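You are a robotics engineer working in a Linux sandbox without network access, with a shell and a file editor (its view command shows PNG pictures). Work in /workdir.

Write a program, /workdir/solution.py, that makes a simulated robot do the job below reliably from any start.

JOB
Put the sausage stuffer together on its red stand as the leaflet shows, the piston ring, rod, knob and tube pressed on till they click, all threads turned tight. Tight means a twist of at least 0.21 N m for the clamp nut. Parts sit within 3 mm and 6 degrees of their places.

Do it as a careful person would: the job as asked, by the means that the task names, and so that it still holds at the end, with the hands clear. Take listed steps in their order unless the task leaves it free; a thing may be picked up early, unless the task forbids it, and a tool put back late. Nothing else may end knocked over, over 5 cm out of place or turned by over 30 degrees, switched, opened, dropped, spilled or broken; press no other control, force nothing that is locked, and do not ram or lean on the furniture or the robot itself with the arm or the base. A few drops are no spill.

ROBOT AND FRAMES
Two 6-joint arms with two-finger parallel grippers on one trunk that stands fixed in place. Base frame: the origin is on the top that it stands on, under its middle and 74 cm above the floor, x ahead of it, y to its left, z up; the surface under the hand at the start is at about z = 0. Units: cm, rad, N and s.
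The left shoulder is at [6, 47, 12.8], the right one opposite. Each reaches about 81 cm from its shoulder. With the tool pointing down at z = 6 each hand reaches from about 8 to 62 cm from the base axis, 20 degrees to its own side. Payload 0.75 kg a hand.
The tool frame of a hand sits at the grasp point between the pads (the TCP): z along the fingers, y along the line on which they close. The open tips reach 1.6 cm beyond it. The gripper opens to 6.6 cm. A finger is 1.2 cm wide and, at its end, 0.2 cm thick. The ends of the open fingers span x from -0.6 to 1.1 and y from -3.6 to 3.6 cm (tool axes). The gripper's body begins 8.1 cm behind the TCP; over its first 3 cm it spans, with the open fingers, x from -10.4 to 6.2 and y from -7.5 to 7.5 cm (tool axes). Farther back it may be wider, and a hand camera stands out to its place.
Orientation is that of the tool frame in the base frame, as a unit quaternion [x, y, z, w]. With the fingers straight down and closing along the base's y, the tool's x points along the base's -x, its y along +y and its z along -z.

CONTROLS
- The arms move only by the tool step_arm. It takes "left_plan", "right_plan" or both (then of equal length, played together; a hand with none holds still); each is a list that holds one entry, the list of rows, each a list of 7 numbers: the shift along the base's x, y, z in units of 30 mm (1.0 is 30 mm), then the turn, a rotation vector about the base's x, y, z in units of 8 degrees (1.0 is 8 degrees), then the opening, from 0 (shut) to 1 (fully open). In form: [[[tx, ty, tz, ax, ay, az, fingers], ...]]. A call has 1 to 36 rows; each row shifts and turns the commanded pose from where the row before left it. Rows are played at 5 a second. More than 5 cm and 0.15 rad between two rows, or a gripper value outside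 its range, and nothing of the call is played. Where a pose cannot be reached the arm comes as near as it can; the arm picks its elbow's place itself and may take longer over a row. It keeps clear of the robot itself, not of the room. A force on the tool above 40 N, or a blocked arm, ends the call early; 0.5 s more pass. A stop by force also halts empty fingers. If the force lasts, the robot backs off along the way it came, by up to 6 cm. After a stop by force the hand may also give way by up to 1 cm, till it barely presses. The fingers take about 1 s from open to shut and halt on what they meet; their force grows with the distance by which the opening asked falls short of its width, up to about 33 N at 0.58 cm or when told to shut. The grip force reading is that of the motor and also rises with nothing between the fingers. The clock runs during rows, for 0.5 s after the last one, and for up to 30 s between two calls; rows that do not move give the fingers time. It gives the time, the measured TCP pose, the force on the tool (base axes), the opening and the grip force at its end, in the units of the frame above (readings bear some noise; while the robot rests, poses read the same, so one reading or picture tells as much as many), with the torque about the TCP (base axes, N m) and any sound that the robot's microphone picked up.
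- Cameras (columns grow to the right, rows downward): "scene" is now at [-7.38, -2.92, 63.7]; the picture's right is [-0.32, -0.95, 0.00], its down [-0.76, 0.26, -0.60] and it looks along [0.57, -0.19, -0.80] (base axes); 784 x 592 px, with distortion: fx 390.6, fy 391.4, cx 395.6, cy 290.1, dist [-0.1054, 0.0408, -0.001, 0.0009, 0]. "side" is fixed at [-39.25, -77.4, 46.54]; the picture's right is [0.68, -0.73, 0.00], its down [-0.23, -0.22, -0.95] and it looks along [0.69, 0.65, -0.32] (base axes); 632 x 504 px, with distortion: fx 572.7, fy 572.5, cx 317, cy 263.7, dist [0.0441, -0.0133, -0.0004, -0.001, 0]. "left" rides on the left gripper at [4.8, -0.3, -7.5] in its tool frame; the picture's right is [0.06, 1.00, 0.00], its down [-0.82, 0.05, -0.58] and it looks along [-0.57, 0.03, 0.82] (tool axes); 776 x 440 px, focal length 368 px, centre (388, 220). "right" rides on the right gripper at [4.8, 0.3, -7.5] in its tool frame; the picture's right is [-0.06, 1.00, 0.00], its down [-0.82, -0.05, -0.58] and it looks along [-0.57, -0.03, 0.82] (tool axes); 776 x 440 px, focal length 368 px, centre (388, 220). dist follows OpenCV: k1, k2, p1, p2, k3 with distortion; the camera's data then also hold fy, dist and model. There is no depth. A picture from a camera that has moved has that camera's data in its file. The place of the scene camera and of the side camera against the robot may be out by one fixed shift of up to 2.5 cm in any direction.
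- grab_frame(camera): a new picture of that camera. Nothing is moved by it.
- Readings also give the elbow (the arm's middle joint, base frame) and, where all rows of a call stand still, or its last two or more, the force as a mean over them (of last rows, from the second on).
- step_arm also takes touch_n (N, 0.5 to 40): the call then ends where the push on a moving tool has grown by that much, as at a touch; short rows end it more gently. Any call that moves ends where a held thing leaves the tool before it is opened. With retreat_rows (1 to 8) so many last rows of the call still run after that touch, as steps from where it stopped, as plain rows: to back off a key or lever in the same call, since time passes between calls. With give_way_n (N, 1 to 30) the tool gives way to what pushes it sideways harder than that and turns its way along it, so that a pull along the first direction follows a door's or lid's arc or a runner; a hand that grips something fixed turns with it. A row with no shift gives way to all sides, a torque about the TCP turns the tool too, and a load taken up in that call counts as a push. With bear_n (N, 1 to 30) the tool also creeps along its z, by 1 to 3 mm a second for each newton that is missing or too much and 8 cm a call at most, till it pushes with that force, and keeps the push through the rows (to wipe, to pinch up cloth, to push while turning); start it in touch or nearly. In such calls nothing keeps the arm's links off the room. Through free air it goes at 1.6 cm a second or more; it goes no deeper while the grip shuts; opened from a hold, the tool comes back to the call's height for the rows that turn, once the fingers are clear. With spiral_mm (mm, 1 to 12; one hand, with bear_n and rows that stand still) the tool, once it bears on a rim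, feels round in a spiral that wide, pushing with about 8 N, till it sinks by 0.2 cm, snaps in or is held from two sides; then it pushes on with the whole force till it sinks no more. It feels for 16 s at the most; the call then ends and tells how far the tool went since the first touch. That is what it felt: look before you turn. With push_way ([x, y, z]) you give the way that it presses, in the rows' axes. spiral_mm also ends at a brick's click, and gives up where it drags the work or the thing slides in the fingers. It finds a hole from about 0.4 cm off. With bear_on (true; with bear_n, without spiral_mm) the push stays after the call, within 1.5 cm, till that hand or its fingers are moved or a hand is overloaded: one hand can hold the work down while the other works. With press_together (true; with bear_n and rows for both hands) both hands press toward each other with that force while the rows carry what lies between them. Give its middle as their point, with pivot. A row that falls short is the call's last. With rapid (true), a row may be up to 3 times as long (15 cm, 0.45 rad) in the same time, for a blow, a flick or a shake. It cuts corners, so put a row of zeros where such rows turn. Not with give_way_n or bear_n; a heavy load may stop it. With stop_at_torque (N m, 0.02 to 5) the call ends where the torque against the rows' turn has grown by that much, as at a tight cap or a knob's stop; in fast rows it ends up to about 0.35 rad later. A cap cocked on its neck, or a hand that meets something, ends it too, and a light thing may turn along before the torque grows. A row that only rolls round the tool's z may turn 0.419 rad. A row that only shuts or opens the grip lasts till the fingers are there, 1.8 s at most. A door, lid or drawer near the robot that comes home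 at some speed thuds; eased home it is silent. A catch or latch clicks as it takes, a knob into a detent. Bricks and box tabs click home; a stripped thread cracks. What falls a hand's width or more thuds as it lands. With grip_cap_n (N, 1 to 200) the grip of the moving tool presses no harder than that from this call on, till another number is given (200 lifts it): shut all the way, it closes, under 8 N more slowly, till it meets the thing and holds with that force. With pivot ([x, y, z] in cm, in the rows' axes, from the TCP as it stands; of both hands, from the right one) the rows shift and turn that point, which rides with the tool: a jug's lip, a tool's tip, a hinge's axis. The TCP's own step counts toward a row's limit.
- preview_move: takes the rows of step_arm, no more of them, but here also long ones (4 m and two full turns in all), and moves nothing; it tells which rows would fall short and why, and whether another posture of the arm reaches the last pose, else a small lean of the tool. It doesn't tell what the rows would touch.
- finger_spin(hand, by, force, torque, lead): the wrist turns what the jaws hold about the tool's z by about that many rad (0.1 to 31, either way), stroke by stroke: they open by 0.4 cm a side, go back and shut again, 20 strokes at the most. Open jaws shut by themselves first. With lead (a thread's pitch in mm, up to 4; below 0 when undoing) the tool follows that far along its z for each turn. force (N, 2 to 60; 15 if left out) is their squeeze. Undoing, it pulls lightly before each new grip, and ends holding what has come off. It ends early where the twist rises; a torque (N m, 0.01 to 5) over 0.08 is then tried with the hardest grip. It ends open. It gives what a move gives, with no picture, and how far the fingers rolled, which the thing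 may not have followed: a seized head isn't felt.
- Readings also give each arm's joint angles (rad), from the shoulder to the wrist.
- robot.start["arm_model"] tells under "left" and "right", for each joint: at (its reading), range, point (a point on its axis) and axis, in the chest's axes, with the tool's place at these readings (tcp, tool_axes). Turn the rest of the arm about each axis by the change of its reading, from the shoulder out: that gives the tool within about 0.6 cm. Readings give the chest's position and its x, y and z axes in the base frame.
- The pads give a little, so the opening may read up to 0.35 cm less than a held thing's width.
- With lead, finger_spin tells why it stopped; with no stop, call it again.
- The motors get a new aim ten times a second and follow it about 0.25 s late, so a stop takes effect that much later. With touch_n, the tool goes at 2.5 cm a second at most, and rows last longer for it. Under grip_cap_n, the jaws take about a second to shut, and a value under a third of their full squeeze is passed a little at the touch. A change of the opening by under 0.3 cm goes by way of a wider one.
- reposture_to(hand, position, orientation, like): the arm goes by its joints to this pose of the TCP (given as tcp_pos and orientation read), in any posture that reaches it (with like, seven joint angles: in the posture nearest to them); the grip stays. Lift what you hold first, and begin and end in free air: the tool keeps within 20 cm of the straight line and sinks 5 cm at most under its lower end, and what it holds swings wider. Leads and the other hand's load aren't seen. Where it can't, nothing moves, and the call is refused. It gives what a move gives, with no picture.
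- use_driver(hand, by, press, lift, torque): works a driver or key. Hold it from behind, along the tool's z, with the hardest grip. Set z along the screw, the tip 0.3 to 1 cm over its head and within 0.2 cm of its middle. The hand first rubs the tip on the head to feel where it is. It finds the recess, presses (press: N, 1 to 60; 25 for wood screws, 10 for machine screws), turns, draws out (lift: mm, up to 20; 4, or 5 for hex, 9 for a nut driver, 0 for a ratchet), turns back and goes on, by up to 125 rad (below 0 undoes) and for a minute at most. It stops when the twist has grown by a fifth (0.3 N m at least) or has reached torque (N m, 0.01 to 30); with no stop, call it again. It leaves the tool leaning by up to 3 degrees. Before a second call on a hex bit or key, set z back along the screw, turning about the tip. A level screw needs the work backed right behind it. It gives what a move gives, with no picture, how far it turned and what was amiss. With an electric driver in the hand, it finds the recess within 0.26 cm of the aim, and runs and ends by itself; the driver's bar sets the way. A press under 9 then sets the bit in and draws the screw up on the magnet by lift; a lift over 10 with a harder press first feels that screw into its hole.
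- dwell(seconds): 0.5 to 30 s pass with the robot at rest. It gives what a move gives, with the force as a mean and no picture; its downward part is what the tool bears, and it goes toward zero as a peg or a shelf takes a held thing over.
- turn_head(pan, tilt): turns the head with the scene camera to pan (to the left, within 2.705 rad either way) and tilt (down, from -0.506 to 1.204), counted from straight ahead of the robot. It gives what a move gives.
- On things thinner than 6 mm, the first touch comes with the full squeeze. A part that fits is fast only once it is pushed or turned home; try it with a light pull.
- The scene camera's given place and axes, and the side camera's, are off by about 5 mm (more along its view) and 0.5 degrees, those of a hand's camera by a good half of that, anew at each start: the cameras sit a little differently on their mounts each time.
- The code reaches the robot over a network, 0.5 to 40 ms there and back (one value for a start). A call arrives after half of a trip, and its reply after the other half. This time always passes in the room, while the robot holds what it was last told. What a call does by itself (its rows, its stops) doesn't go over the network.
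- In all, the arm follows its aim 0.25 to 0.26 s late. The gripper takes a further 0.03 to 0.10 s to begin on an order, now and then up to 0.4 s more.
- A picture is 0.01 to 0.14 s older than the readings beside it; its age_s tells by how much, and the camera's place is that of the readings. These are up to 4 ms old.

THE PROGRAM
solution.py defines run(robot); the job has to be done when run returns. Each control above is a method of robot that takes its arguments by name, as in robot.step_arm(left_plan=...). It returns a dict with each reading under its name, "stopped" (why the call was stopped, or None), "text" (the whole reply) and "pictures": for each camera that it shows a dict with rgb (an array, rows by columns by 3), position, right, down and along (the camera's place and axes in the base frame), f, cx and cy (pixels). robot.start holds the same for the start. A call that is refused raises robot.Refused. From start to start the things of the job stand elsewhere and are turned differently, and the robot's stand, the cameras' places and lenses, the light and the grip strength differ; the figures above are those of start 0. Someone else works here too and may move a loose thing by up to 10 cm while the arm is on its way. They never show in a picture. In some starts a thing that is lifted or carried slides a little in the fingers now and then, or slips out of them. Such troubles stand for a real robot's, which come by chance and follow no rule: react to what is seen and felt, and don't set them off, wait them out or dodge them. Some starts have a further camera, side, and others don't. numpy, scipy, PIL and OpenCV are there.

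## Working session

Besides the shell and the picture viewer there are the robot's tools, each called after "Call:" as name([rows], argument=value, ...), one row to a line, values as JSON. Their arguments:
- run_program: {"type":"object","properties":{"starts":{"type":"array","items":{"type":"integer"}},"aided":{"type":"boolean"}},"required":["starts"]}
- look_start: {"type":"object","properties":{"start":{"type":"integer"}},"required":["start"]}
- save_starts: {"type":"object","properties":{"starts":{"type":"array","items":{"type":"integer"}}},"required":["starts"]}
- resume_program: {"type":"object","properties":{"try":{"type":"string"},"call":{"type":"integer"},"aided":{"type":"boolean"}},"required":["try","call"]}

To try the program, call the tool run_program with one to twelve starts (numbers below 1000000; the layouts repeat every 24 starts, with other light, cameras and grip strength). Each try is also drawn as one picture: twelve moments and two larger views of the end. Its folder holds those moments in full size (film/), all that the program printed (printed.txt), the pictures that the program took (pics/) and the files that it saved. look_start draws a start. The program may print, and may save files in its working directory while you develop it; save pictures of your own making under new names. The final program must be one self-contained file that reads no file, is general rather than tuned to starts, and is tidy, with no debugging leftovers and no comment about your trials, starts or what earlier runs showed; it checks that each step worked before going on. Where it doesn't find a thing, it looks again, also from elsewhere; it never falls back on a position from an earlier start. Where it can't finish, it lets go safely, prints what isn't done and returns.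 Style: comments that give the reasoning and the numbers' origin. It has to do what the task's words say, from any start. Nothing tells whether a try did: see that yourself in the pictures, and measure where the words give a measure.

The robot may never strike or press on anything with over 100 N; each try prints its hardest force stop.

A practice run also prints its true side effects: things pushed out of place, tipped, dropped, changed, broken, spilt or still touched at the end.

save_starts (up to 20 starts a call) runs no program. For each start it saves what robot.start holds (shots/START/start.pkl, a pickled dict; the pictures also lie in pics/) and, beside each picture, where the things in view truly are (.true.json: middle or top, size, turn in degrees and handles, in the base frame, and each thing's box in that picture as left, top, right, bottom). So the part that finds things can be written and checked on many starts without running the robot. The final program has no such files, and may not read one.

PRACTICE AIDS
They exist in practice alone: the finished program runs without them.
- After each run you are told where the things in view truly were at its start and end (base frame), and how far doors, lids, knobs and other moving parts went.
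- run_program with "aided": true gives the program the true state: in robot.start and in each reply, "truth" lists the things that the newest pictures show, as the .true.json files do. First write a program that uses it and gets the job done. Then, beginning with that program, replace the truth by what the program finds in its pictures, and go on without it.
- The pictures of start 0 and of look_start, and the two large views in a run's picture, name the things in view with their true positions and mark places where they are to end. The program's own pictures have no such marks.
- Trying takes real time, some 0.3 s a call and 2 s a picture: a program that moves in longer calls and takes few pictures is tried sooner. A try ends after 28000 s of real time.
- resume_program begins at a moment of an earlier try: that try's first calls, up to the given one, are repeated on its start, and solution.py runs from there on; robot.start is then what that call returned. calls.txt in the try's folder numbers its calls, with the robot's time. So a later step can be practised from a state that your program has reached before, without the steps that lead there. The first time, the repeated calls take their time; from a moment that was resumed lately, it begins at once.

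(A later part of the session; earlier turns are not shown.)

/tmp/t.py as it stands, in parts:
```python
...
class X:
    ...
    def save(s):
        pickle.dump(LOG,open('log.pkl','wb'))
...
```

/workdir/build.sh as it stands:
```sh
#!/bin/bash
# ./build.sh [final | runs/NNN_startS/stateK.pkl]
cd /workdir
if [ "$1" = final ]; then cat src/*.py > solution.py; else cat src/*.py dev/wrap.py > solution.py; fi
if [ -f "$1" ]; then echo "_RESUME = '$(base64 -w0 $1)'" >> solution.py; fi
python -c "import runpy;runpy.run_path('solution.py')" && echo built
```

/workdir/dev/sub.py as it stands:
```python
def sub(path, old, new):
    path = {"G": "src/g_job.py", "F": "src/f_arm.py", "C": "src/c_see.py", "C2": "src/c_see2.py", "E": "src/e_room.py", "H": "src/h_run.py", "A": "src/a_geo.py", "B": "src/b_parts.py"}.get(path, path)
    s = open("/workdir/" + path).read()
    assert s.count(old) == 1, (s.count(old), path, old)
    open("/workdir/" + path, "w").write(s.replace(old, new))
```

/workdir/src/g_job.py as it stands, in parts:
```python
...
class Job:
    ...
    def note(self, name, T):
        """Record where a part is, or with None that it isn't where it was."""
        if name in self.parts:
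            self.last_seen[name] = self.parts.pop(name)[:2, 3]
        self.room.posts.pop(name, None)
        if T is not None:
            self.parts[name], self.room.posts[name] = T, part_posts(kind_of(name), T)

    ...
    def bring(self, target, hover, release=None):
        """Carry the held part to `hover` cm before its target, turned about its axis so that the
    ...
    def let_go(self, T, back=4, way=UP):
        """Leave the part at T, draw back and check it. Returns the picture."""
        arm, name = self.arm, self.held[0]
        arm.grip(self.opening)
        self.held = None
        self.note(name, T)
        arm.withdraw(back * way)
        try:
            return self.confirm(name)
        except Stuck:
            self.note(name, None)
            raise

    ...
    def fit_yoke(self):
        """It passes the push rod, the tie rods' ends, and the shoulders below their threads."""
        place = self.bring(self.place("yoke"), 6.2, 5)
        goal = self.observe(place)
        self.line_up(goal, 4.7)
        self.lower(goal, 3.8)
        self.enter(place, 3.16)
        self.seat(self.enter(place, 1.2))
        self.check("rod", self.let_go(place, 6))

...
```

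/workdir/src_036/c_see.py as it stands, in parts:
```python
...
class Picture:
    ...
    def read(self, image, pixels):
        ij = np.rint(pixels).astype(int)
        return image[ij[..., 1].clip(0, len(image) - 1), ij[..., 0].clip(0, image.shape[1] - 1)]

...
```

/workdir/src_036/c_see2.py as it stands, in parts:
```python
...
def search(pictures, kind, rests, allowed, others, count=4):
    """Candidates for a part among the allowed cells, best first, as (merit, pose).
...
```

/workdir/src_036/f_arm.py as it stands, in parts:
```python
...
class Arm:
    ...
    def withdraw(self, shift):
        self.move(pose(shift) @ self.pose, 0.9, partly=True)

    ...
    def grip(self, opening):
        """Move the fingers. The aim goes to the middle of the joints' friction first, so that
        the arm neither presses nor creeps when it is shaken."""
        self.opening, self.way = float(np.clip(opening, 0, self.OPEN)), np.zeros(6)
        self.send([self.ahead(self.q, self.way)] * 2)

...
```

View /tmp/m214.png

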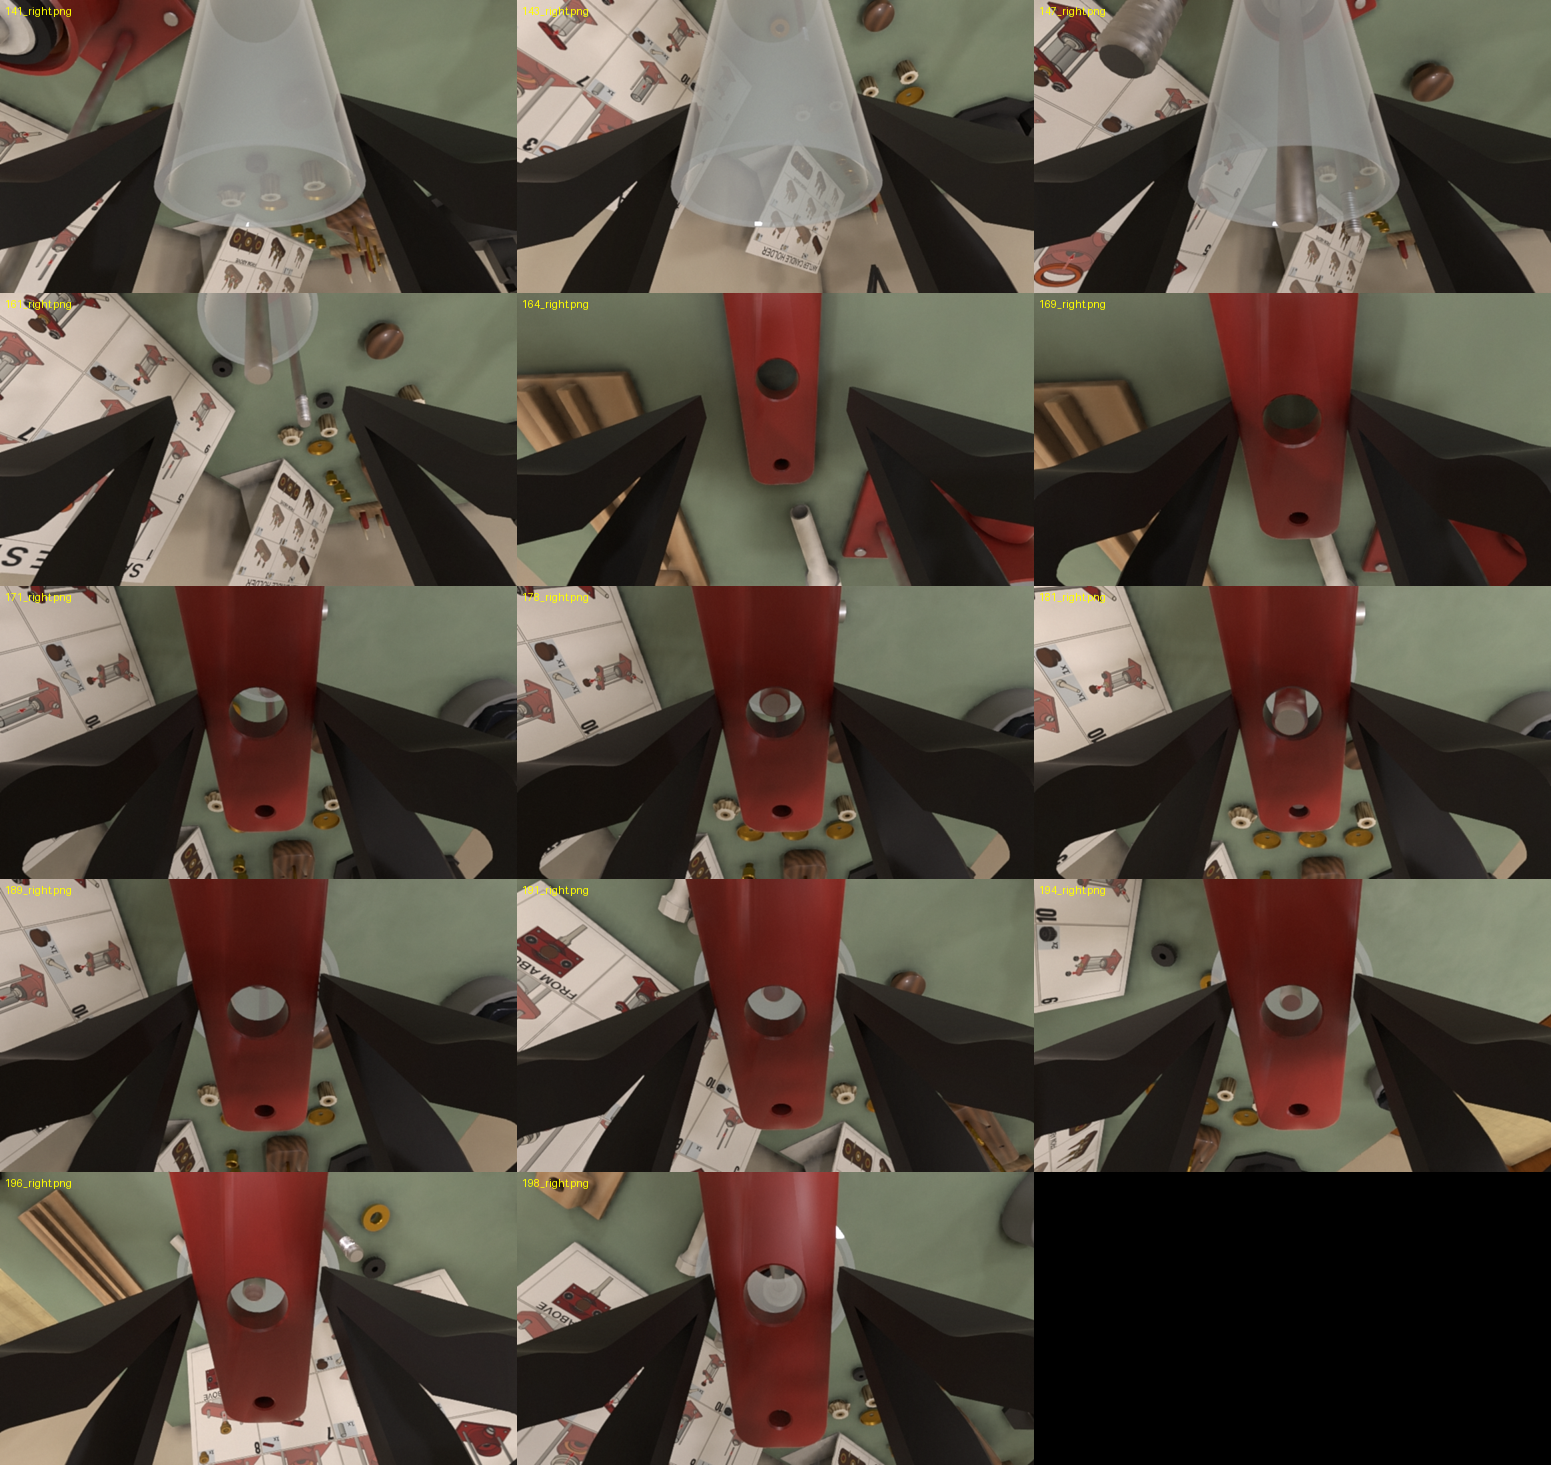

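```bash
cd /workdir; cp solution.py /workdir/final_039.py; cat > solution.py <<'E'
def run(robot):
    print(robot.start["text"][:900])
    r = robot.grab_frame(camera="scene")
    for t in r.get("truth", []):
        if any(k in str(t.get("name", t)) for k in ("yoke", "barrel", "rod")): print(t)
E
python3 -c "
from PIL import Image
a=[Image.open('runs/039_start214/pics/%s_right.png'%k) for k in ('169','181','189')]
import glob
im=Image.new('RGB',(776,440*3))
for i,p in enumerate(a): im.paste(p,(0,440*i))
im.save('/tmp/m.png')"
```

```text
(no output)
```

Call:
resume_program(try="039_start214", call=159, aided=true)

```text
start 214: the program ran to its end; ended at 240 s after 1 calls; force stops 0; side effects: stuffer yoke is still touched; picture: runs/040_start214/film.png
truly, at the start (base frame, cm): base seal middle [23.5, -40.6, 2.0], turned 93.0 degrees; stuffer barrel middle [21.1, -8.2, 6.3], turned -101.0 degrees; piston middle [20.3, -18.8, 1.7], turned -36.0 degrees; yoke bar middle [19.4, -29.5, 0.6], turned 5.0 degrees; guide bush middle [36.6, -3.2, 1.0], turned -156.0 degrees; piston ring middle [32.8, -40.1, 2.1], turned 93.0 degrees; push rod middle [40.2, -39.6, 8.3], turned 93.0 degrees; clamp nut middle [32.9, 10.4, 0.8], turned 32.0 degrees; clamp nut middle [43.5, -4.0, 0.8], turned 125.0 degrees; palm knob middle [22.9, 2.7, 1.7], turned 50.0 degrees; stuffing tube middle [34.5, -26.0, 1.2], turned -70.0 degrees; leaflet middle [57.3, 46.7, 13.3], turned -90.0 degrees; candle cup middle [40.4, 39.2, 1.6], turned 90.0 degrees; parts rest middle [31.3, -40.1, 1.9], turned 3.0 degrees; walnut base middle [27.4, 46.7, 5.7], turned -90.0 degrees; candle middle [38.9, 72.0, 4.4], turned 90.0 degrees
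truly, at the end (base frame, cm): base seal middle [30.9, -15.7, 4.9], turned 131.0 degrees; stuffer barrel middle [30.9, -15.8, 11.4], turned -100.0 degrees; piston middle [30.9, -15.8, 6.8], turned -28.0 degrees; yoke bar middle [31.0, -15.7, 18.2], turned 90.0 degrees; guide bush middle [36.6, -3.2, 1.0], turned -156.0 degrees; piston ring middle [30.9, -15.8, 6.4], turned 104.0 degrees; push rod middle [30.9, -15.8, 14.4], turned 128.0 degrees; clamp nut middle [32.9, 10.4, 0.8], turned 32.0 degrees; clamp nut middle [43.5, -4.0, 0.8], turned 125.0 degrees; palm knob middle [22.9, 2.7, 1.7], turned 50.0 degrees; stuffing tube middle [34.5, -26.0, 1.2], turned -70.0 degrees; leaflet middle [57.3, -15.8, 13.3], turned -90.0 degrees; leaflet middle [57.3, 46.7, 13.3], turned -90.0 degrees; candle cup middle [40.4, 39.2, 1.6], turned 90.0 degrees; parts rest middle [31.3, -40.1, 1.9], turned 3.0 degrees; walnut base middle [27.4, 46.7, 5.7], turned -90.0 degrees
t: 239.8
left_tcp_pos: [39.64, 47.03, 30.58]
left_orientation: [0.001, 1.0, 0.0, -0.004]
left_force: [1.0, 0.3, -0.8]
left_ft_torque: [-0.01, 0.01, 0.0]
left_gripper_width: 6.6
left_finger_force: 0.0
left_joint angles: [0.0, -0.038, 0.0, 1.356, 0.0, 1.833, -0.002]
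left_elbow: [10.79, 47.02, 43.0]
right_tcp_pos: [30.92, -15.77, 19.18]
right_orientation: [0.711, -0.703, -0.005, 0.001]
right_force: [3.4, 3.7, 18.4]
right_ft_torque: [-0.15, 0.44, 0.02]
right_gripper_width: 3.94
right_finger_force: 33.0
right_joint angles: [0.892, 0.141, 0.0, 1.513, 0.009, 1.491, -0.689]
right_elbow: [12.29, -39.09, 41.7]
right joints allow a turn about the tool's z of: [3.665, -2.269]
chest position: [0.01, -0.01, 12.8]
chest axes: [[1.0, 0.0, 0.0002], [0.0, 1.0, -0.0001], [-0.0002, 0.0001, 1.0]]
head pan, tilt: [-0.51, 0.976]
{'name': 'stuffer barrel', 'centre': [30.9, -15.8, 11.4], 'size': [6.0, 6.0, 12.5], 'yaw': -100.0, 'tilt': 1, 'foot_top_z': [5.1, 17.7]}
{'name': 'yoke bar', 'centre': [31.0, -15.7, 18.2], 'size': [14.2, 4.0, 1.2], 'yaw': 90.0, 'tilt': 1, 'foot_top_z': [17.5, 18.9]}
{'name': 'push rod', 'centre': [30.9, -15.8, 14.4], 'size': [1.2, 1.2, 15.0], 'yaw': 128.0, 'tilt': 0, 'foot_top_z': [6.9, 21.9]}
```

View /tmp/m.png

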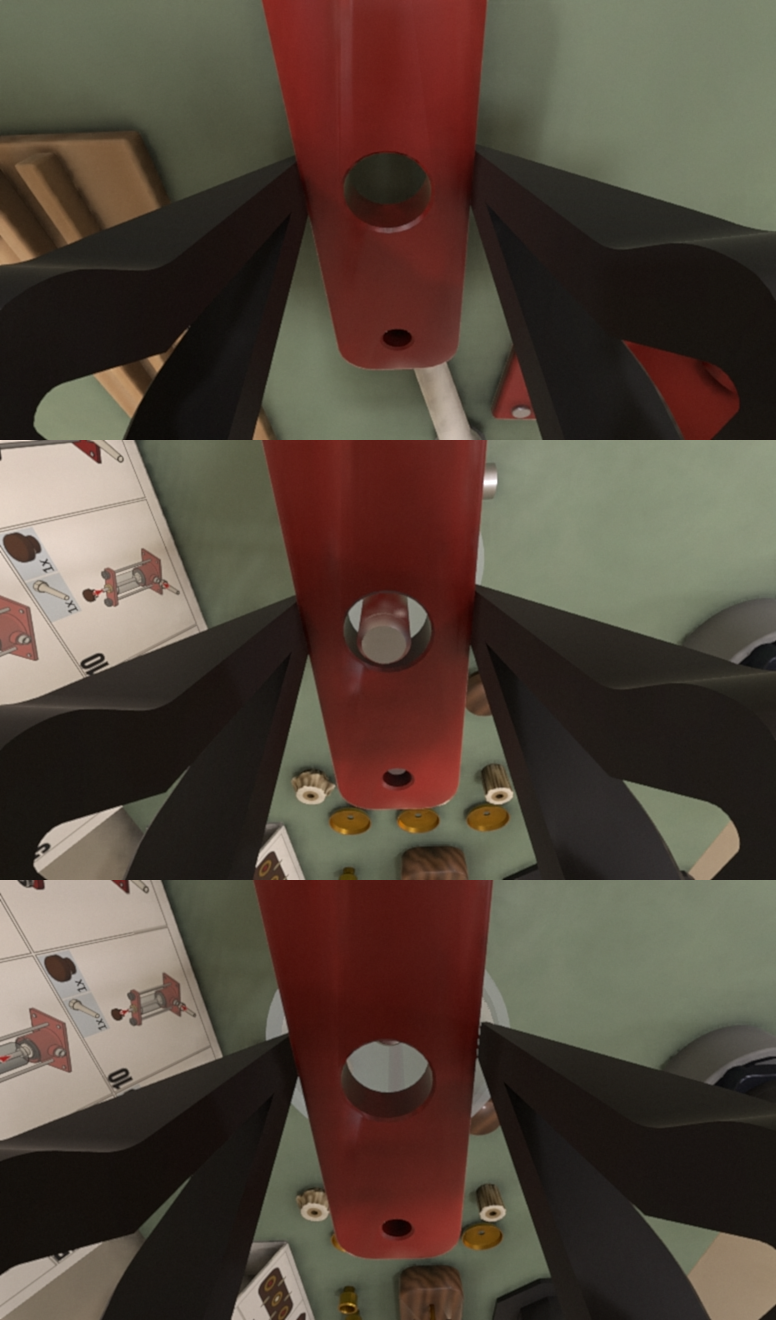

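Call:
resume_program(try="039_start214", call=161, aided=true)

```text
start 214: the program ran to its end; ended at 243 s after 1 calls; force stops 0; side effects: stuffer barrel is still touched; picture: runs/041_start214/film.png
truly, at the start (base frame, cm): base seal middle [23.5, -40.6, 2.0], turned 93.0 degrees; stuffer barrel middle [21.1, -8.2, 6.3], turned -101.0 degrees; piston middle [20.3, -18.8, 1.7], turned -36.0 degrees; yoke bar middle [19.4, -29.5, 0.6], turned 5.0 degrees; guide bush middle [36.6, -3.2, 1.0], turned -156.0 degrees; piston ring middle [32.8, -40.1, 2.1], turned 93.0 degrees; push rod middle [40.2, -39.6, 8.3], turned 93.0 degrees; clamp nut middle [32.9, 10.4, 0.8], turned 32.0 degrees; clamp nut middle [43.5, -4.0, 0.8], turned 125.0 degrees; palm knob middle [22.9, 2.7, 1.7], turned 50.0 degrees; stuffing tube middle [34.5, -26.0, 1.2], turned -70.0 degrees; leaflet middle [57.3, 46.7, 13.3], turned -90.0 degrees; candle cup middle [40.4, 39.2, 1.6], turned 90.0 degrees; parts rest middle [31.3, -40.1, 1.9], turned 3.0 degrees; walnut base middle [27.4, 46.7, 5.7], turned -90.0 degrees; candle middle [38.9, 72.0, 4.4], turned 90.0 degrees
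truly, at the end (base frame, cm): base seal middle [30.9, -15.7, 4.9], turned 131.0 degrees; stuffer barrel middle [30.9, -15.8, 17.2], turned -99.0 degrees; piston middle [31.0, -15.8, 6.8], turned -28.0 degrees; yoke bar middle [31.0, -15.7, 24.0], turned 90.0 degrees; guide bush middle [36.6, -3.2, 1.0], turned -156.0 degrees; piston ring middle [31.0, -15.8, 6.4], turned 104.0 degrees; push rod middle [31.0, -15.8, 14.4], turned 128.0 degrees; clamp nut middle [32.9, 10.4, 0.8], turned 32.0 degrees; clamp nut middle [43.5, -4.0, 0.8], turned 125.0 degrees; palm knob middle [22.9, 2.7, 1.7], turned 50.0 degrees; stuffing tube middle [34.5, -26.0, 1.2], turned -70.0 degrees; leaflet middle [57.3, 46.7, 13.3], turned -90.0 degrees; candle cup middle [40.4, 39.2, 1.6], turned 90.0 degrees; leaflet middle [57.3, -15.8, 13.3], turned -90.0 degrees; walnut base middle [27.4, 46.7, 5.7], turned -90.0 degrees; parts rest middle [31.3, -40.1, 1.9], turned 3.0 degrees
t: 242.6
left_tcp_pos: [39.64, 47.03, 30.58]
left_orientation: [0.001, 1.0, 0.0, -0.004]
left_force: [1.0, 0.3, -0.8]
left_ft_torque: [-0.01, 0.01, 0.0]
left_gripper_width: 6.6
left_finger_force: 0.0
left_joint angles: [0.0, -0.038, 0.0, 1.356, 0.0, 1.833, -0.002]
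left_elbow: [10.79, 47.02, 43.0]
right_tcp_pos: [30.92, -15.7, 24.57]
right_orientation: [0.714, -0.7, -0.004, 0.01]
right_force: [-7.7, -8.8, -10.0]
right_ft_torque: [0.17, -0.2, -0.02]
right_gripper_width: 4.72
right_finger_force: 0.0
right_joint angles: [0.894, 0.155, 0.0, 1.314, 0.009, 1.691, -0.696]
right_elbow: [12.59, -38.79, 41.5]
right joints allow a turn about the tool's z of: [3.665, -2.269]
chest position: [0.01, -0.01, 12.8]
chest axes: [[1.0, 0.0, 0.0], [0.0, 1.0, 0.0], [0.0, 0.0, 1.0]]
head pan, tilt: [-0.51, 0.976]
{'name': 'stuffer barrel', 'centre': [30.9, -15.8, 17.2], 'size': [6.0, 6.0, 12.5], 'yaw': -99.0, 'tilt': 1, 'foot_top_z': [10.9, 23.5]}
{'name': 'yoke bar', 'centre': [31.0, -15.7, 24.0], 'size': [14.2, 4.0, 1.2], 'yaw': 90.0, 'tilt': 1, 'foot_top_z': [23.3, 24.7]}
{'name': 'push rod', 'centre': [31.0, -15.8, 14.4], 'size': [1.2, 1.2, 15.0], 'yaw': 128.0, 'tilt': 0, 'foot_top_z': [6.9, 21.9]}
```

```bash
cd /workdir; ./build.sh final; cmp solution.py final_039.py && echo same; cat dev/wrap.py; cat dev/state.py; ls runs | tail -80 | tr '\n' ' '; ls runs/036_start*/ | head -40
```

```text
built
same


# ======== development wrapper (not part of the final program)
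import pickle as _pk, time as _tm, traceback as _tb, os as _os, re as _re
np.set_printoptions(precision=2, suppress=True, linewidth=220)
_LOG, _FITS, _ST = [], [], {"job": None, "n": 0}
_NAMES={'base seal':'seal','stuffer barrel':'barrel','piston':'piston','yoke bar':'yoke','guide bush':'bush','piston ring':'ring','push rod':'rod','clamp nut':'nut','palm knob':'knob','stuffing tube':'tube'}
_STD = ("t:", "left_", "right_", "chest", "head", "right joints", "left joints", "truth")
class _Rec:
    def __init__(s, robot):
        s._r, s.start, s.Refused = robot, robot.start, robot.Refused
    def __getattr__(s, name):
        def call(**kw):
            r = getattr(s._r, name)(**kw)
            _ST["n"] += 1
            e = {k: v for k, v in r.items() if k != "pictures"}
            pics = {c: dict(p, rgb=cv2.imencode(".png", p["rgb"])[1]) for c, p in (r.get("pictures") or {}).items()}
            for c, p in (r.get("pictures") or {}).items(): _ST["last"] = (_ST["n"], p["rgb"]); _IDS[id(p["rgb"])] = _ST["n"]; _KEEP.append(p["rgb"]); del _KEEP[:-40]
            job = _ST["job"]
            _LOG.append(dict(n=_ST["n"], name=name, kw=kw, r=e, pics=pics, aim=None if job is None else job.arm.aim))
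            if name != "grab_frame":
                sd = "left" if "left_plan" in kw or kw.get("hand") == "left" else "right"
                extra = " | ".join(l for l in r["text"].split("\n") if l.strip() and not l.startswith(_STD))
                rows = len(kw.get(sd + "_plan", [[]])[0]); opt = {k: v for k, v in kw.items() if "plan" not in k}
                print(f"  #{_ST['n']} t{r.get('t')} {name[:4]} {sd[0]}{rows} {opt or ''} p{r.get(sd+'_tcp_pos')} F{r.get(sd+'_force')} Mz{r.get(sd+'_ft_torque',[0]*3)[2]} q6 {r.get(sd+'_joint angles',[0])[-1]} w{r.get(sd+'_gripper_width')} g{r.get(sd+'_finger_force')} {extra[:400]}")
            elif r.get("truth") and job is not None and job.arm.calibration:
                S = job.stand; c = min([np.array([x, y, 0]) for x in (35.9, 30.9) for y in (-20.78, -15.78)], key=lambda c: norm(c - S[:3, 3]))
                near = [(f"{_NAMES[t['name']]}", np.round(np.array(t["centre"]) - c, 2).tolist(), t["tilt"], t.get("yaw")) for t in r["truth"] if t["name"] in _NAMES and (_NAMES[t["name"]] == _ST.get("cur"))]
                if job.held:
                    H = job.arm.pose @ job.held[1]; near.append(("believed", np.round((inv(S) @ H @ middle_of(kind_of(job.held[0])))[:3, 3], 2).tolist()))
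                print(f"  #{_ST['n']} pic truth", near)
            return r
        return call
_IDS, _KEEP = {}, []
_fit, _seek = fit, seek
def _logged(pictures, solids, guess, doubt, others, out, who):
    name = next((n for n, s in SOLIDS.items() if s is solids), "other"); job = _ST["job"]; p = pictures[-1]
    rel = twist_to(inv(job.stand) @ out[0], EYE); d = twist_to(out[0], guess)
    ax = job.stand[:3, :3].T @ out[0][:3, 2]
    print(f"    fit {who} {name} share {out[1]:.2f} moved mm{d[:3]*10} deg{np.degrees(d[3:])} at{rel[:3]} axis{np.degrees(ax[:2])}")
    _FITS.append(dict(n=_IDS.get(id(p.rgb)), who=who, name=name, guess=guess, doubt=doubt, T=out[0], share=out[1], camera=p.camera, mount=job.arm.calibration.mount, width=job.arm.width,
                      others=[(next((n for n, s in SOLIDS.items() if s is so), None), T) for so, T in others], table=p.table, q=job.arm.q, stand=job.stand))
def fit(pictures, solids, guess, doubt, others=(), *a, **k):
    out = _fit(pictures, solids, guess, doubt, others, *a, **k)
    import sys
    who = sys._getframe(1).f_code.co_name
    if who in ("measure_held", "sight_stand"): _logged(pictures, solids, guess, doubt, others, out, "firm" if who[0] == "m" else who)
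    return out
def seek(picture, solids, guess, doubt, others):
    out = _seek(picture, solids, guess, doubt, others)
    import sys
    who = sys._getframe(1).f_code.co_name
    _logged([picture], solids, guess, doubt, others, out, {"sought": "loose", "sight_loose": "confirm"}.get(who, who))
    return out
_search = search
def search(pictures, kind, *a):
    out = _search(pictures, kind, *a)
    print(f"    search {kind} in {len(pictures)}:", " ".join(f"{m:.2f}{T[:3, 3].round(1)}z{T[2, 2]:.1f}" for m, T in out[:3]))
    return out
_askew = search_askew
def search_askew(pictures, kind, *a):
    out = _askew(pictures, kind, *a)
    print(f"    askew {kind} in {len(pictures)}:", " ".join(f"{m:.2f}{T[:3, 3].round(1)}z{T[2, 2]:.2f}" for m, T in out[:3]))
    return out
_mh = Job.measure_held
def _mh2(self, picture):
    g = self.gripped
    try: return _mh(self, picture)
    finally:
        if self.gripped is not g: d = twist_to(self.gripped, g); print(f"    SLID {self.held[0]} mm{d[:3]*10} deg{np.degrees(d[3:])}")
Job.measure_held = _mh2
def _trace(cls, *names):
    for n in names:
        if not hasattr(cls, n): continue
        def make(f, n):
            def g(self, *a, **k):
                if a and isinstance(a[0], str): _ST["cur"] = a[0].split()[0]
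                print(f"> {n} {[x for x in a if isinstance(x,(str,int,float))]} cpu{_tm.process_time():.0f}")
                r = f(self, *a, **k)
                if isinstance(r, (tuple, float, bool, int)) and len(str(r)) < 80: print(f"< {n} {r}")
                if n == "survey":
                    print("stand", self.stand[:2, 3], np.degrees(rotvec(self.stand[:3, :3])[2]), "cal", self.arm.calibration.x[:12] * 1e3, "foot", self.room.leaflet_foot, "clutter", len(self.room.posts["clutter"]))
                    print({k: T[:3, 3].round(1).tolist() for k, T in self.parts.items()})
                return r
            return g
        setattr(cls, n, make(getattr(cls, n), n))
_lower, _settle = Job.lower, Arm.settle
def _lower2(self, goal, *a):
    r = _lower(self, goal, *a); H = self.arm.pose @ self.steered
    print(f"    lower to {a[0]:.2f}: {r:.2f} aside(base) {(H[:3, 3] - put(goal, r * UP)) * 10}"); return r
def _settle2(self, goal, way, tol, point=(0, 0, 0)):
    _settle(self, goal, way, tol, point); print("    settled", (put(self.pose, point) - put(goal, point)) * 10)
Job.lower, Arm.settle = _lower2, _settle2
_trace(Job, *globals().get("_TRACED", "survey pick bring let_go hunt press tighten enter lay_down rub sight_nut".split()))
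# state after each step, for resume_program
_CL = {c.__name__: c for c in (Job, Arm, Room, Kinematics, Calibration, Picture)}
class _P(_pk.Pickler):
    def persistent_id(s, o):
        if isinstance(o, _Rec): return "robot"
        if isinstance(o, type) and o.__name__ in _CL: return o.__name__
class _U(_pk.Unpickler):
    def persistent_load(s, k): return _ST["robot"] if k == "robot" else _CL[k]
_attempt = Job.attempt
def _attempt2(self, *a):
    _ST["step"] = _ST.get("step", 0) + 1
    if _ST["step"] <= _ST.get("skip", 0): return True
    if _ST["step"] > globals().get("_LAST", 99): raise SystemError("stopped on purpose")
    r = _attempt(self, *a)
    print(f"= step {_ST['step']} {a} done at call {_ST['n']} cpu{_tm.process_time():.0f}")
    if r and _ST["step"] > 1:
        with open(f"state{_ST['step']}.pkl", "wb") as h: _P(h).dump((_ST["n"], _ST["step"], dict(self.__dict__, views=[])))
    return r
Job.attempt = _attempt2
_init = Job.__init__
def _new(self, robot):
    _ST["robot"] = robot
    if "_RESUME" in globals():
        import io, base64
        _ST["n"], _ST["skip"], self.__dict__ = _U(io.BytesIO(base64.b64decode(_RESUME))).load()
        self.arm.read(robot.start)
    else: _init(self, robot)
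    _ST["job"] = self
Job.__init__ = _new
_run = run
def run(robot):
    st = robot.start
    _LOG.append(dict(n=0, name="start", kw={}, r={k: v for k, v in st.items() if k != "pictures"}, pics={c: dict(p, rgb=cv2.imencode(".png", p["rgb"])[1]) for c, p in (st.get("pictures") or {}).items()}))
    try:
        import contextlib
        with open("trace.txt", "w", buffering=1) as f, contextlib.redirect_stdout(f):
            try: _run(_Rec(robot))
            except Exception: print(_tb.format_exc())
    finally:
        _pk.dump(dict(log=_LOG, fits=_FITS), open("log.pkl", "wb"))
        T = open("trace.txt").read().split("\n")
        print("\n".join([l[:200] for l in T if l and not l.startswith((" ", ">", "<", "{", "stand ", "="))][-8:]))
# state.py: load a saved Job state offline
exec(open('/workdir/dev/lib.py').read())
class U(pickle.Unpickler):
    def persistent_load(s,k): return None if k=='robot' else globals()[k]
def state(run,k):
    n,step,d=U(open(f'/workdir/runs/{run}/state{k}.pkl','rb')).load()
    j=Job.__new__(Job);j.__dict__=d;return j
029_start155 030_start156 030_start157 030_start158 030_start159 030_start160 030_start161 030_start162 030_start163 030_start164 030_start165 030_start166 030_start167 031_start168 031_start169 031_start170 031_start171 031_start172 031_start173 031_start174 031_start175 031_start176 031_start177 031_start178 031_start179 032_start178 032_start179 033_start178 034_start179 035_start178 036_start130 036_start154 036_start160 036_start161 036_start164 036_start166 036_start167 036_start172 036_start174 036_start175 036_start178 036_start179 037_start180 037_start181 037_start182 037_start183 037_start184 037_start185 037_start186 037_start187 037_start188 037_start189 037_start190 037_start191 038_start192 038_start193 038_start194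 038_start195 038_start196 038_start197 038_start198 038_start199 038_start200 038_start201 038_start202 038_start203 039_start204 039_start205 039_start206 039_start207 039_start208 039_start209 039_start210 039_start211 039_start212 039_start213 039_start214 039_start215 040_start214 041_start214 runs/036_start130/:
calls.txt
film
film.png
log.pkl
pics
printed.txt
solution.py
state10.pkl
state11.pkl
state12.pkl
state13.pkl
state14.pkl
state15.pkl
state16.pkl
state17.pkl
state18.pkl
state19.pkl
state2.pkl
state3.pkl
state4.pkl
state5.pkl
state6.pkl
state7.pkl
state8.pkl
state9.pkl
trace.txt

runs/036_start154/:
calls.txt
film
film.png
log.pkl
pics
printed.txt
solution.py
state10.pkl
state11.pkl
state12.pkl
state13.pkl
```

```bash
cd /workdir; cat > dev/yoke_rel.py <<'E'
import glob,re
rows=[]
for f in sorted(glob.glob('/workdir/runs/0[23]*_start*/trace.txt')):
    L=open(f).read().split('\n')
    s=[i for i,l in enumerate(L) if l.startswith("= step 8 ")]
    if not s: continue
    k=max(i for i in range(s[0]) if L[i].startswith('> let_go'))
    calls=lambda ls:[l for l in ls if re.match(r'  #\d+ t',l)]
    before=calls(L[k-12:k])[-1]; after=calls(L[k:k+6])[:2]
    def p(l):
        m=re.search(r'p\[(.*?)\] F\[(.*?)\].* w([\d.]+)',l); return [float(x) for x in m.group(1).split(',')],[float(x) for x in m.group(2).split(',')],float(m.group(3))
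    b,a=p(before),p(after[0])
    low=[l for l in L[k-12:k] if 'lower to' in l][-1]
    print(f.split('/')[-2],'z',b[0][2],'Fz',b[1][2],'w',b[2],'-> dxyz',[round(a[0][i]-b[0][i],2) for i in range(3)],'w',a[2],low.strip()[:22])
E
python3 dev/yoke_rel.py | tail -70
```

```text
Traceback (most recent call last):
  File "/workdir/dev/yoke_rel.py", line 13, in <module>
    low=[l for l in L[k-12:k] if 'lower to' in l][-1]
        ~~~~~~~~~~~~~~~~~~~~~~~~~~~~~~~~~~~~~~~~~^^^^
IndexError: list index out of range
```

```bash
cd /workdir; sed -i "s/low=\[l for l in L\[k-12:k\] if 'lower to' in l\]\[-1\]/low=([''] + [l for l in L[k-12:k] if 'lower to' in l])[-1]/" dev/yoke_rel.py; python3 dev/yoke_rel.py | tail -75
```

```text
023_start105 z 17.62 Fz 15.8 w 1.08 -> dxyz [-0.03, 0.0, -0.08] w 2.99 lower to 0.00: 0.12 as
024_start100 z 19.65 Fz 19.1 w 3.92 -> dxyz [-0.09, -0.02, -0.18] w 5.04 lower to -0.30: 0.03 a
024_start101 z 19.66 Fz 6.9 w 3.97 -> dxyz [0.02, -0.03, 0.03] w 4.94 lower to -0.30: 0.11 a
024_start102 z 19.71 Fz 18.6 w 3.94 -> dxyz [-0.03, -0.04, -0.12] w 5.04 lower to -0.30: 0.06 a
024_start103 z 17.84 Fz 12.2 w 1.09 -> dxyz [-0.01, -0.08, -0.12] w 2.99 lower to 0.00: 0.17 as
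024_start104 z 19.55 Fz 18.2 w 3.95 -> dxyz [-0.07, 0.01, -0.08] w 5.05 lower to -0.30: 0.03 a
024_start105 z 19.65 Fz 18.6 w 3.94 -> dxyz [-0.04, -0.07, -0.13] w 5.06 lower to -0.30: 0.12 a
024_start106 z 19.69 Fz 16.2 w 3.94 -> dxyz [-0.03, 0.03, -0.21] w 4.96 lower to -0.30: 0.00 a
024_start107 z 20.07 Fz 9.8 w 3.94 -> dxyz [-0.09, -0.04, 0.01] w 5.04 lower to -0.30: 0.06 a
024_start108 z 19.66 Fz 16.8 w 3.96 -> dxyz [-0.05, -0.02, 0.0] w 5.04 lower to -0.30: -0.04 
024_start109 z 19.9 Fz 19.5 w 3.93 -> dxyz [-0.04, -0.04, -0.03] w 5.04 lower to -0.30: 0.06 a
024_start110 z 19.86 Fz 5.8 w 3.93 -> dxyz [0.01, 0.01, -0.04] w 5.04 lower to -0.30: 0.05 a
024_start111 z 19.5 Fz 18.0 w 3.93 -> dxyz [0.0, 0.0, -0.02] w 5.04 lower to -0.30: 0.06 a
025_start102 z 19.69 Fz 15.9 w 3.94 -> dxyz [-0.02, 0.01, -0.17] w 5.04 lower to -0.30: 0.05 a
025_start103 z 19.49 Fz 5.2 w 3.95 -> dxyz [-0.05, 0.01, 0.02] w 5.04 lower to -0.30: 0.04 a
025_start107 z 19.5 Fz 6.5 w 3.94 -> dxyz [0.02, 0.02, -0.07] w 5.04 lower to -0.30: 0.09 a
025_start110 z 19.76 Fz 17.7 w 3.93 -> dxyz [-0.02, -0.03, -0.11] w 5.04 lower to -0.30: 0.01 a
025_start112 z 19.31 Fz 16.4 w 3.96 -> dxyz [-0.09, 0.11, -0.06] w 4.98 lower to -0.30: 0.03 a
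025_start113 z 19.47 Fz 17.0 w 3.93 -> dxyz [-0.09, 0.02, -0.09] w 5.05 lower to -0.30: 0.06 a
025_start114 z 19.61 Fz 15.8 w 3.94 -> dxyz [-0.01, -0.04, -0.22] w 5.04 lower to -0.30: 0.02 a
025_start116 z 19.59 Fz 15.8 w 3.94 -> dxyz [0.07, 0.02, -0.07] w 5.04 lower to -0.30: 0.02 a
025_start117 z 19.51 Fz 18.0 w 3.96 -> dxyz [-0.04, 0.01, -0.04] w 4.96 lower to -0.30: 0.05 a
025_start118 z 19.33 Fz 5.3 w 3.94 -> dxyz [0.01, -0.01, 0.03] w 5.03 lower to -0.30: 0.08 a
025_start119 z 19.42 Fz 17.8 w 3.95 -> dxyz [0.0, -0.09, -0.21] w 5.04 lower to -0.30: 0.04 a
026_start120 z 19.43 Fz 14.0 w 3.96 -> dxyz [-0.08, -0.01, -0.08] w 4.96 lower to -0.30: 0.03 a
026_start121 z 19.5 Fz 18.3 w 3.95 -> dxyz [0.02, 0.0, -0.15] w 5.04 lower to -0.30: 0.04 a
026_start125 z 16.23 Fz 15.8 w 5.87 -> dxyz [-0.03, -0.07, 0.02] w 6.6 lower to -0.30: 0.07 a
026_start126 z 19.51 Fz 6.3 w 3.94 -> dxyz [0.0, 0.04, -0.07] w 5.03 lower to -0.30: 0.11 a
026_start128 z 19.5 Fz 4.7 w 3.94 -> dxyz [-0.02, -0.02, 0.0] w 5.05 lower to -0.30: 0.04 a
026_start131 z 19.4 Fz 18.3 w 3.95 -> dxyz [-0.03, 0.02, -0.13] w 5.04 lower to -0.30: 0.08 a
027_start132 z 16.4 Fz 16.5 w 5.88 -> dxyz [-0.04, -0.12, -0.14] w 6.61 lower to -0.30: 0.04 a
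027_start134 z 19.93 Fz 18.3 w 3.97 -> dxyz [0.01, -0.01, -0.05] w 4.96 lower to -0.30: -0.02 
027_start136 z 15.9 Fz 15.2 w 5.92 -> dxyz [0.03, -0.14, 0.02] w 6.6 lower to -0.30: 0.08 a
027_start138 z 19.54 Fz 16.7 w 3.96 -> dxyz [0.0, -0.04, -0.1] w 4.96 lower to -0.30: -0.05 
027_start140 z 19.64 Fz 4.5 w 3.95 -> dxyz [-0.02, -0.02, 0.01] w 5.04 lower to -0.30: 0.02 a
027_start141 z 15.34 Fz 14.6 w 5.91 -> dxyz [-0.04, -0.06, -0.13] w 6.61 lower to -0.30: 0.16 a
027_start143 z 19.33 Fz 19.2 w 3.94 -> dxyz [-0.02, 0.02, -0.03] w 5.05 lower to -0.30: 0.07 a
029_start144 z 19.61 Fz 18.2 w 3.94 -> dxyz [0.02, -0.03, 0.01] w 5.06 lower to -0.30: 0.04 a
029_start145 z 19.23 Fz 4.7 w 3.96 -> dxyz [0.01, 0.09, -0.01] w 4.96 lower to -0.30: -0.05 
029_start146 z 19.47 Fz 18.8 w 3.95 -> dxyz [-0.08, 0.04, -0.16] w 5.04 lower to -0.30: 0.05 a
029_start147 z 19.62 Fz 17.5 w 3.96 -> dxyz [0.01, -0.05, 0.02] w 4.95 lower to -0.30: 0.01 a
029_start148 z 19.52 Fz 15.8 w 3.95 -> dxyz [-0.04, 0.03, -0.15] w 5.04 lower to -0.30: 0.01 a
029_start149 z 19.65 Fz 17.5 w 3.94 -> dxyz [-0.16, 0.16, 0.06] w 5.03 lower to -0.30: 0.03 a
029_start150 z 19.7 Fz 5.5 w 3.94 -> dxyz [0.04, -0.04, 0.01] w 5.04 lower to -0.30: 0.10 a
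029_start151 z 19.47 Fz 5.8 w 3.98 -> dxyz [-0.01, 0.04, 0.02] w 4.95 lower to -0.30: 0.07 a
029_start152 z 19.62 Fz 19.0 w 3.94 -> dxyz [0.0, -0.05, -0.04] w 5.04 lower to -0.30: 0.05 a
029_start153 z 19.69 Fz 18.5 w 3.94 -> dxyz [-0.02, 0.16, -0.26] w 5.05 lower to -0.30: 0.10 a
029_start154 z 19.68 Fz 18.6 w 3.93 -> dxyz [-0.17, 0.12, -0.17] w 5.04 lower to -0.30: 0.04 a
029_start155 z 19.38 Fz 14.4 w 3.94 -> dxyz [-0.02, 0.0, -0.17] w 5.03 lower to -0.30: 0.06 a
030_start156 z 19.79 Fz 17.5 w 3.95 -> dxyz [-0.03, -0.05, -0.11] w 5.04 lower to -0.30: -0.02 
030_start157 z 19.55 Fz 18.2 w 3.94 -> dxyz [0.0, -0.07, -0.03] w 5.06 lower to -0.30: -0.06 
030_start158 z 19.77 Fz 17.9 w 3.94 -> dxyz [-0.04, -0.27, -0.27] w 5.04 lower to -0.30: -0.06 
030_start159 z 19.5 Fz 5.2 w 3.95 -> dxyz [0.02, -0.04, 0.0] w 5.04 lower to -0.30: -0.07 
030_start160 z 19.49 Fz 9.3 w 3.94 -> dxyz [-0.03, -0.06, -0.03] w 5.04 lower to -0.30: -0.02 
030_start161 z 19.45 Fz 14.8 w 3.94 -> dxyz [-0.06, -0.05, -0.07] w 5.04 lower to -0.30: -0.08 
030_start162 z 19.56 Fz 16.7 w 3.95 -> dxyz [-0.07, -0.07, -0.12] w 5.04 lower to -0.30: -0.04 
030_start163 z 20.02 Fz 13.0 w 3.95 -> dxyz [-0.06, -0.05, -0.03] w 5.04 lower to -0.30: 0.00 a
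030_start164 z 19.59 Fz 5.1 w 3.94 -> dxyz [-0.01, 0.01, -0.01] w 5.05 lower to -0.30: 0.01 a
030_start165 z 19.42 Fz 4.1 w 3.94 -> dxyz [-0.02, -0.04, 0.01] w 5.03 lower to -0.30: 0.01 a
030_start166 z 19.48 Fz 5.3 w 3.94 -> dxyz [0.01, -0.01, 0.0] w 5.05 lower to -0.30: 0.02 a
030_start167 z 19.79 Fz 14.8 w 3.95 -> dxyz [-0.01, -0.01, -0.13] w 5.04 lower to -0.30: -0.06 
032_start178 z 19.6 Fz 17.6 w 3.95 -> dxyz [0.02, 0.01, -0.15] w 5.05 lower to -0.30: -0.01 
032_start179 z 19.44 Fz 18.1 w 3.97 -> dxyz [-0.05, 0.01, -0.16] w 4.96 lower to -0.70: -0.03 
036_start130 z 19.58 Fz 6.6 w 3.96 -> dxyz [0.03, 0.04, -0.04] w 4.97 lower to -0.30: 0.00 a
036_start154 z 19.77 Fz 4.1 w 3.93 -> dxyz [0.02, -0.01, -0.02] w 5.04 lower to -0.30: 0.08 a
036_start160 z 19.43 Fz 17.0 w 3.94 -> dxyz [0.0, 0.01, 0.04] w 5.04 lower to -0.30: -0.04 
036_start161 z 19.45 Fz 12.7 w 3.94 -> dxyz [0.1, -0.04, -0.17] w 5.02 lower to -0.30: -0.04 
036_start164 z 19.65 Fz 18.4 w 3.94 -> dxyz [-0.01, -0.04, -0.12] w 5.05 lower to -0.30: 0.00 a
036_start166 z 19.35 Fz 3.3 w 3.94 -> dxyz [-0.01, 0.02, 0.01] w 5.05 lower to -0.30: 0.03 a
036_start167 z 19.41 Fz 11.0 w 3.95 -> dxyz [0.0, -0.01, -0.21] w 5.04 lower to -0.30: -0.01 
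036_start172 z 19.51 Fz 18.2 w 3.94 -> dxyz [-0.09, -0.1, -0.17] w 5.06 lower to -0.30: -0.03 
036_start174 z 19.69 Fz 16.1 w 3.94 -> dxyz [0.0, -0.03, -0.17] w 5.04 lower to -0.30: -0.06 
036_start175 z 19.48 Fz 16.5 w 3.96 -> dxyz [-0.06, -0.06, -0.03] w 5.06 lower to -0.30: -0.02 
036_start178 z 19.61 Fz 3.9 w 3.95 -> dxyz [-0.04, 0.05, 0.02] w 5.05 lower to -0.30: -0.01 
036_start179 z 19.31 Fz 15.4 w 3.95 -> dxyz [-0.01, 0.04, -0.13] w 4.94 lower to -0.30: 0.00 a
```

```bash
cd /workdir; cp -r src src_039; python3 - <<'E'
exec(open('/workdir/dev/sub.py').read())
sub("G", '''        arm, name = self.arm, self.held[0]
        arm.grip(self.opening)
        self.held = None
        self.note(name, T)
        arm.withdraw(back * way)''', '''        arm, name = self.arm, self.held[0]
        arm.grip(0)  # the push is eased off first, or the hand would lunge as the fingers open
        arm.grip(self.opening)
        self.held = None
        self.note(name, T)
        arm.withdraw(back * way)''')
sub("G", '''        """It passes the push rod, the tie rods' ends, and the shoulders below their threads."""
        place = self.bring(self.place("yoke"), 6.2, 5)''', '''        """It passes the push rod, the tie rods' ends, and the shoulders below their threads.
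        The fingers open only so far that their tips could be 0.7 cm into the barrel and not wedge."""
        place = self.bring(self.place("yoke"), 6.2, 4.6)''')
E
./build.sh
```

```text
built
```

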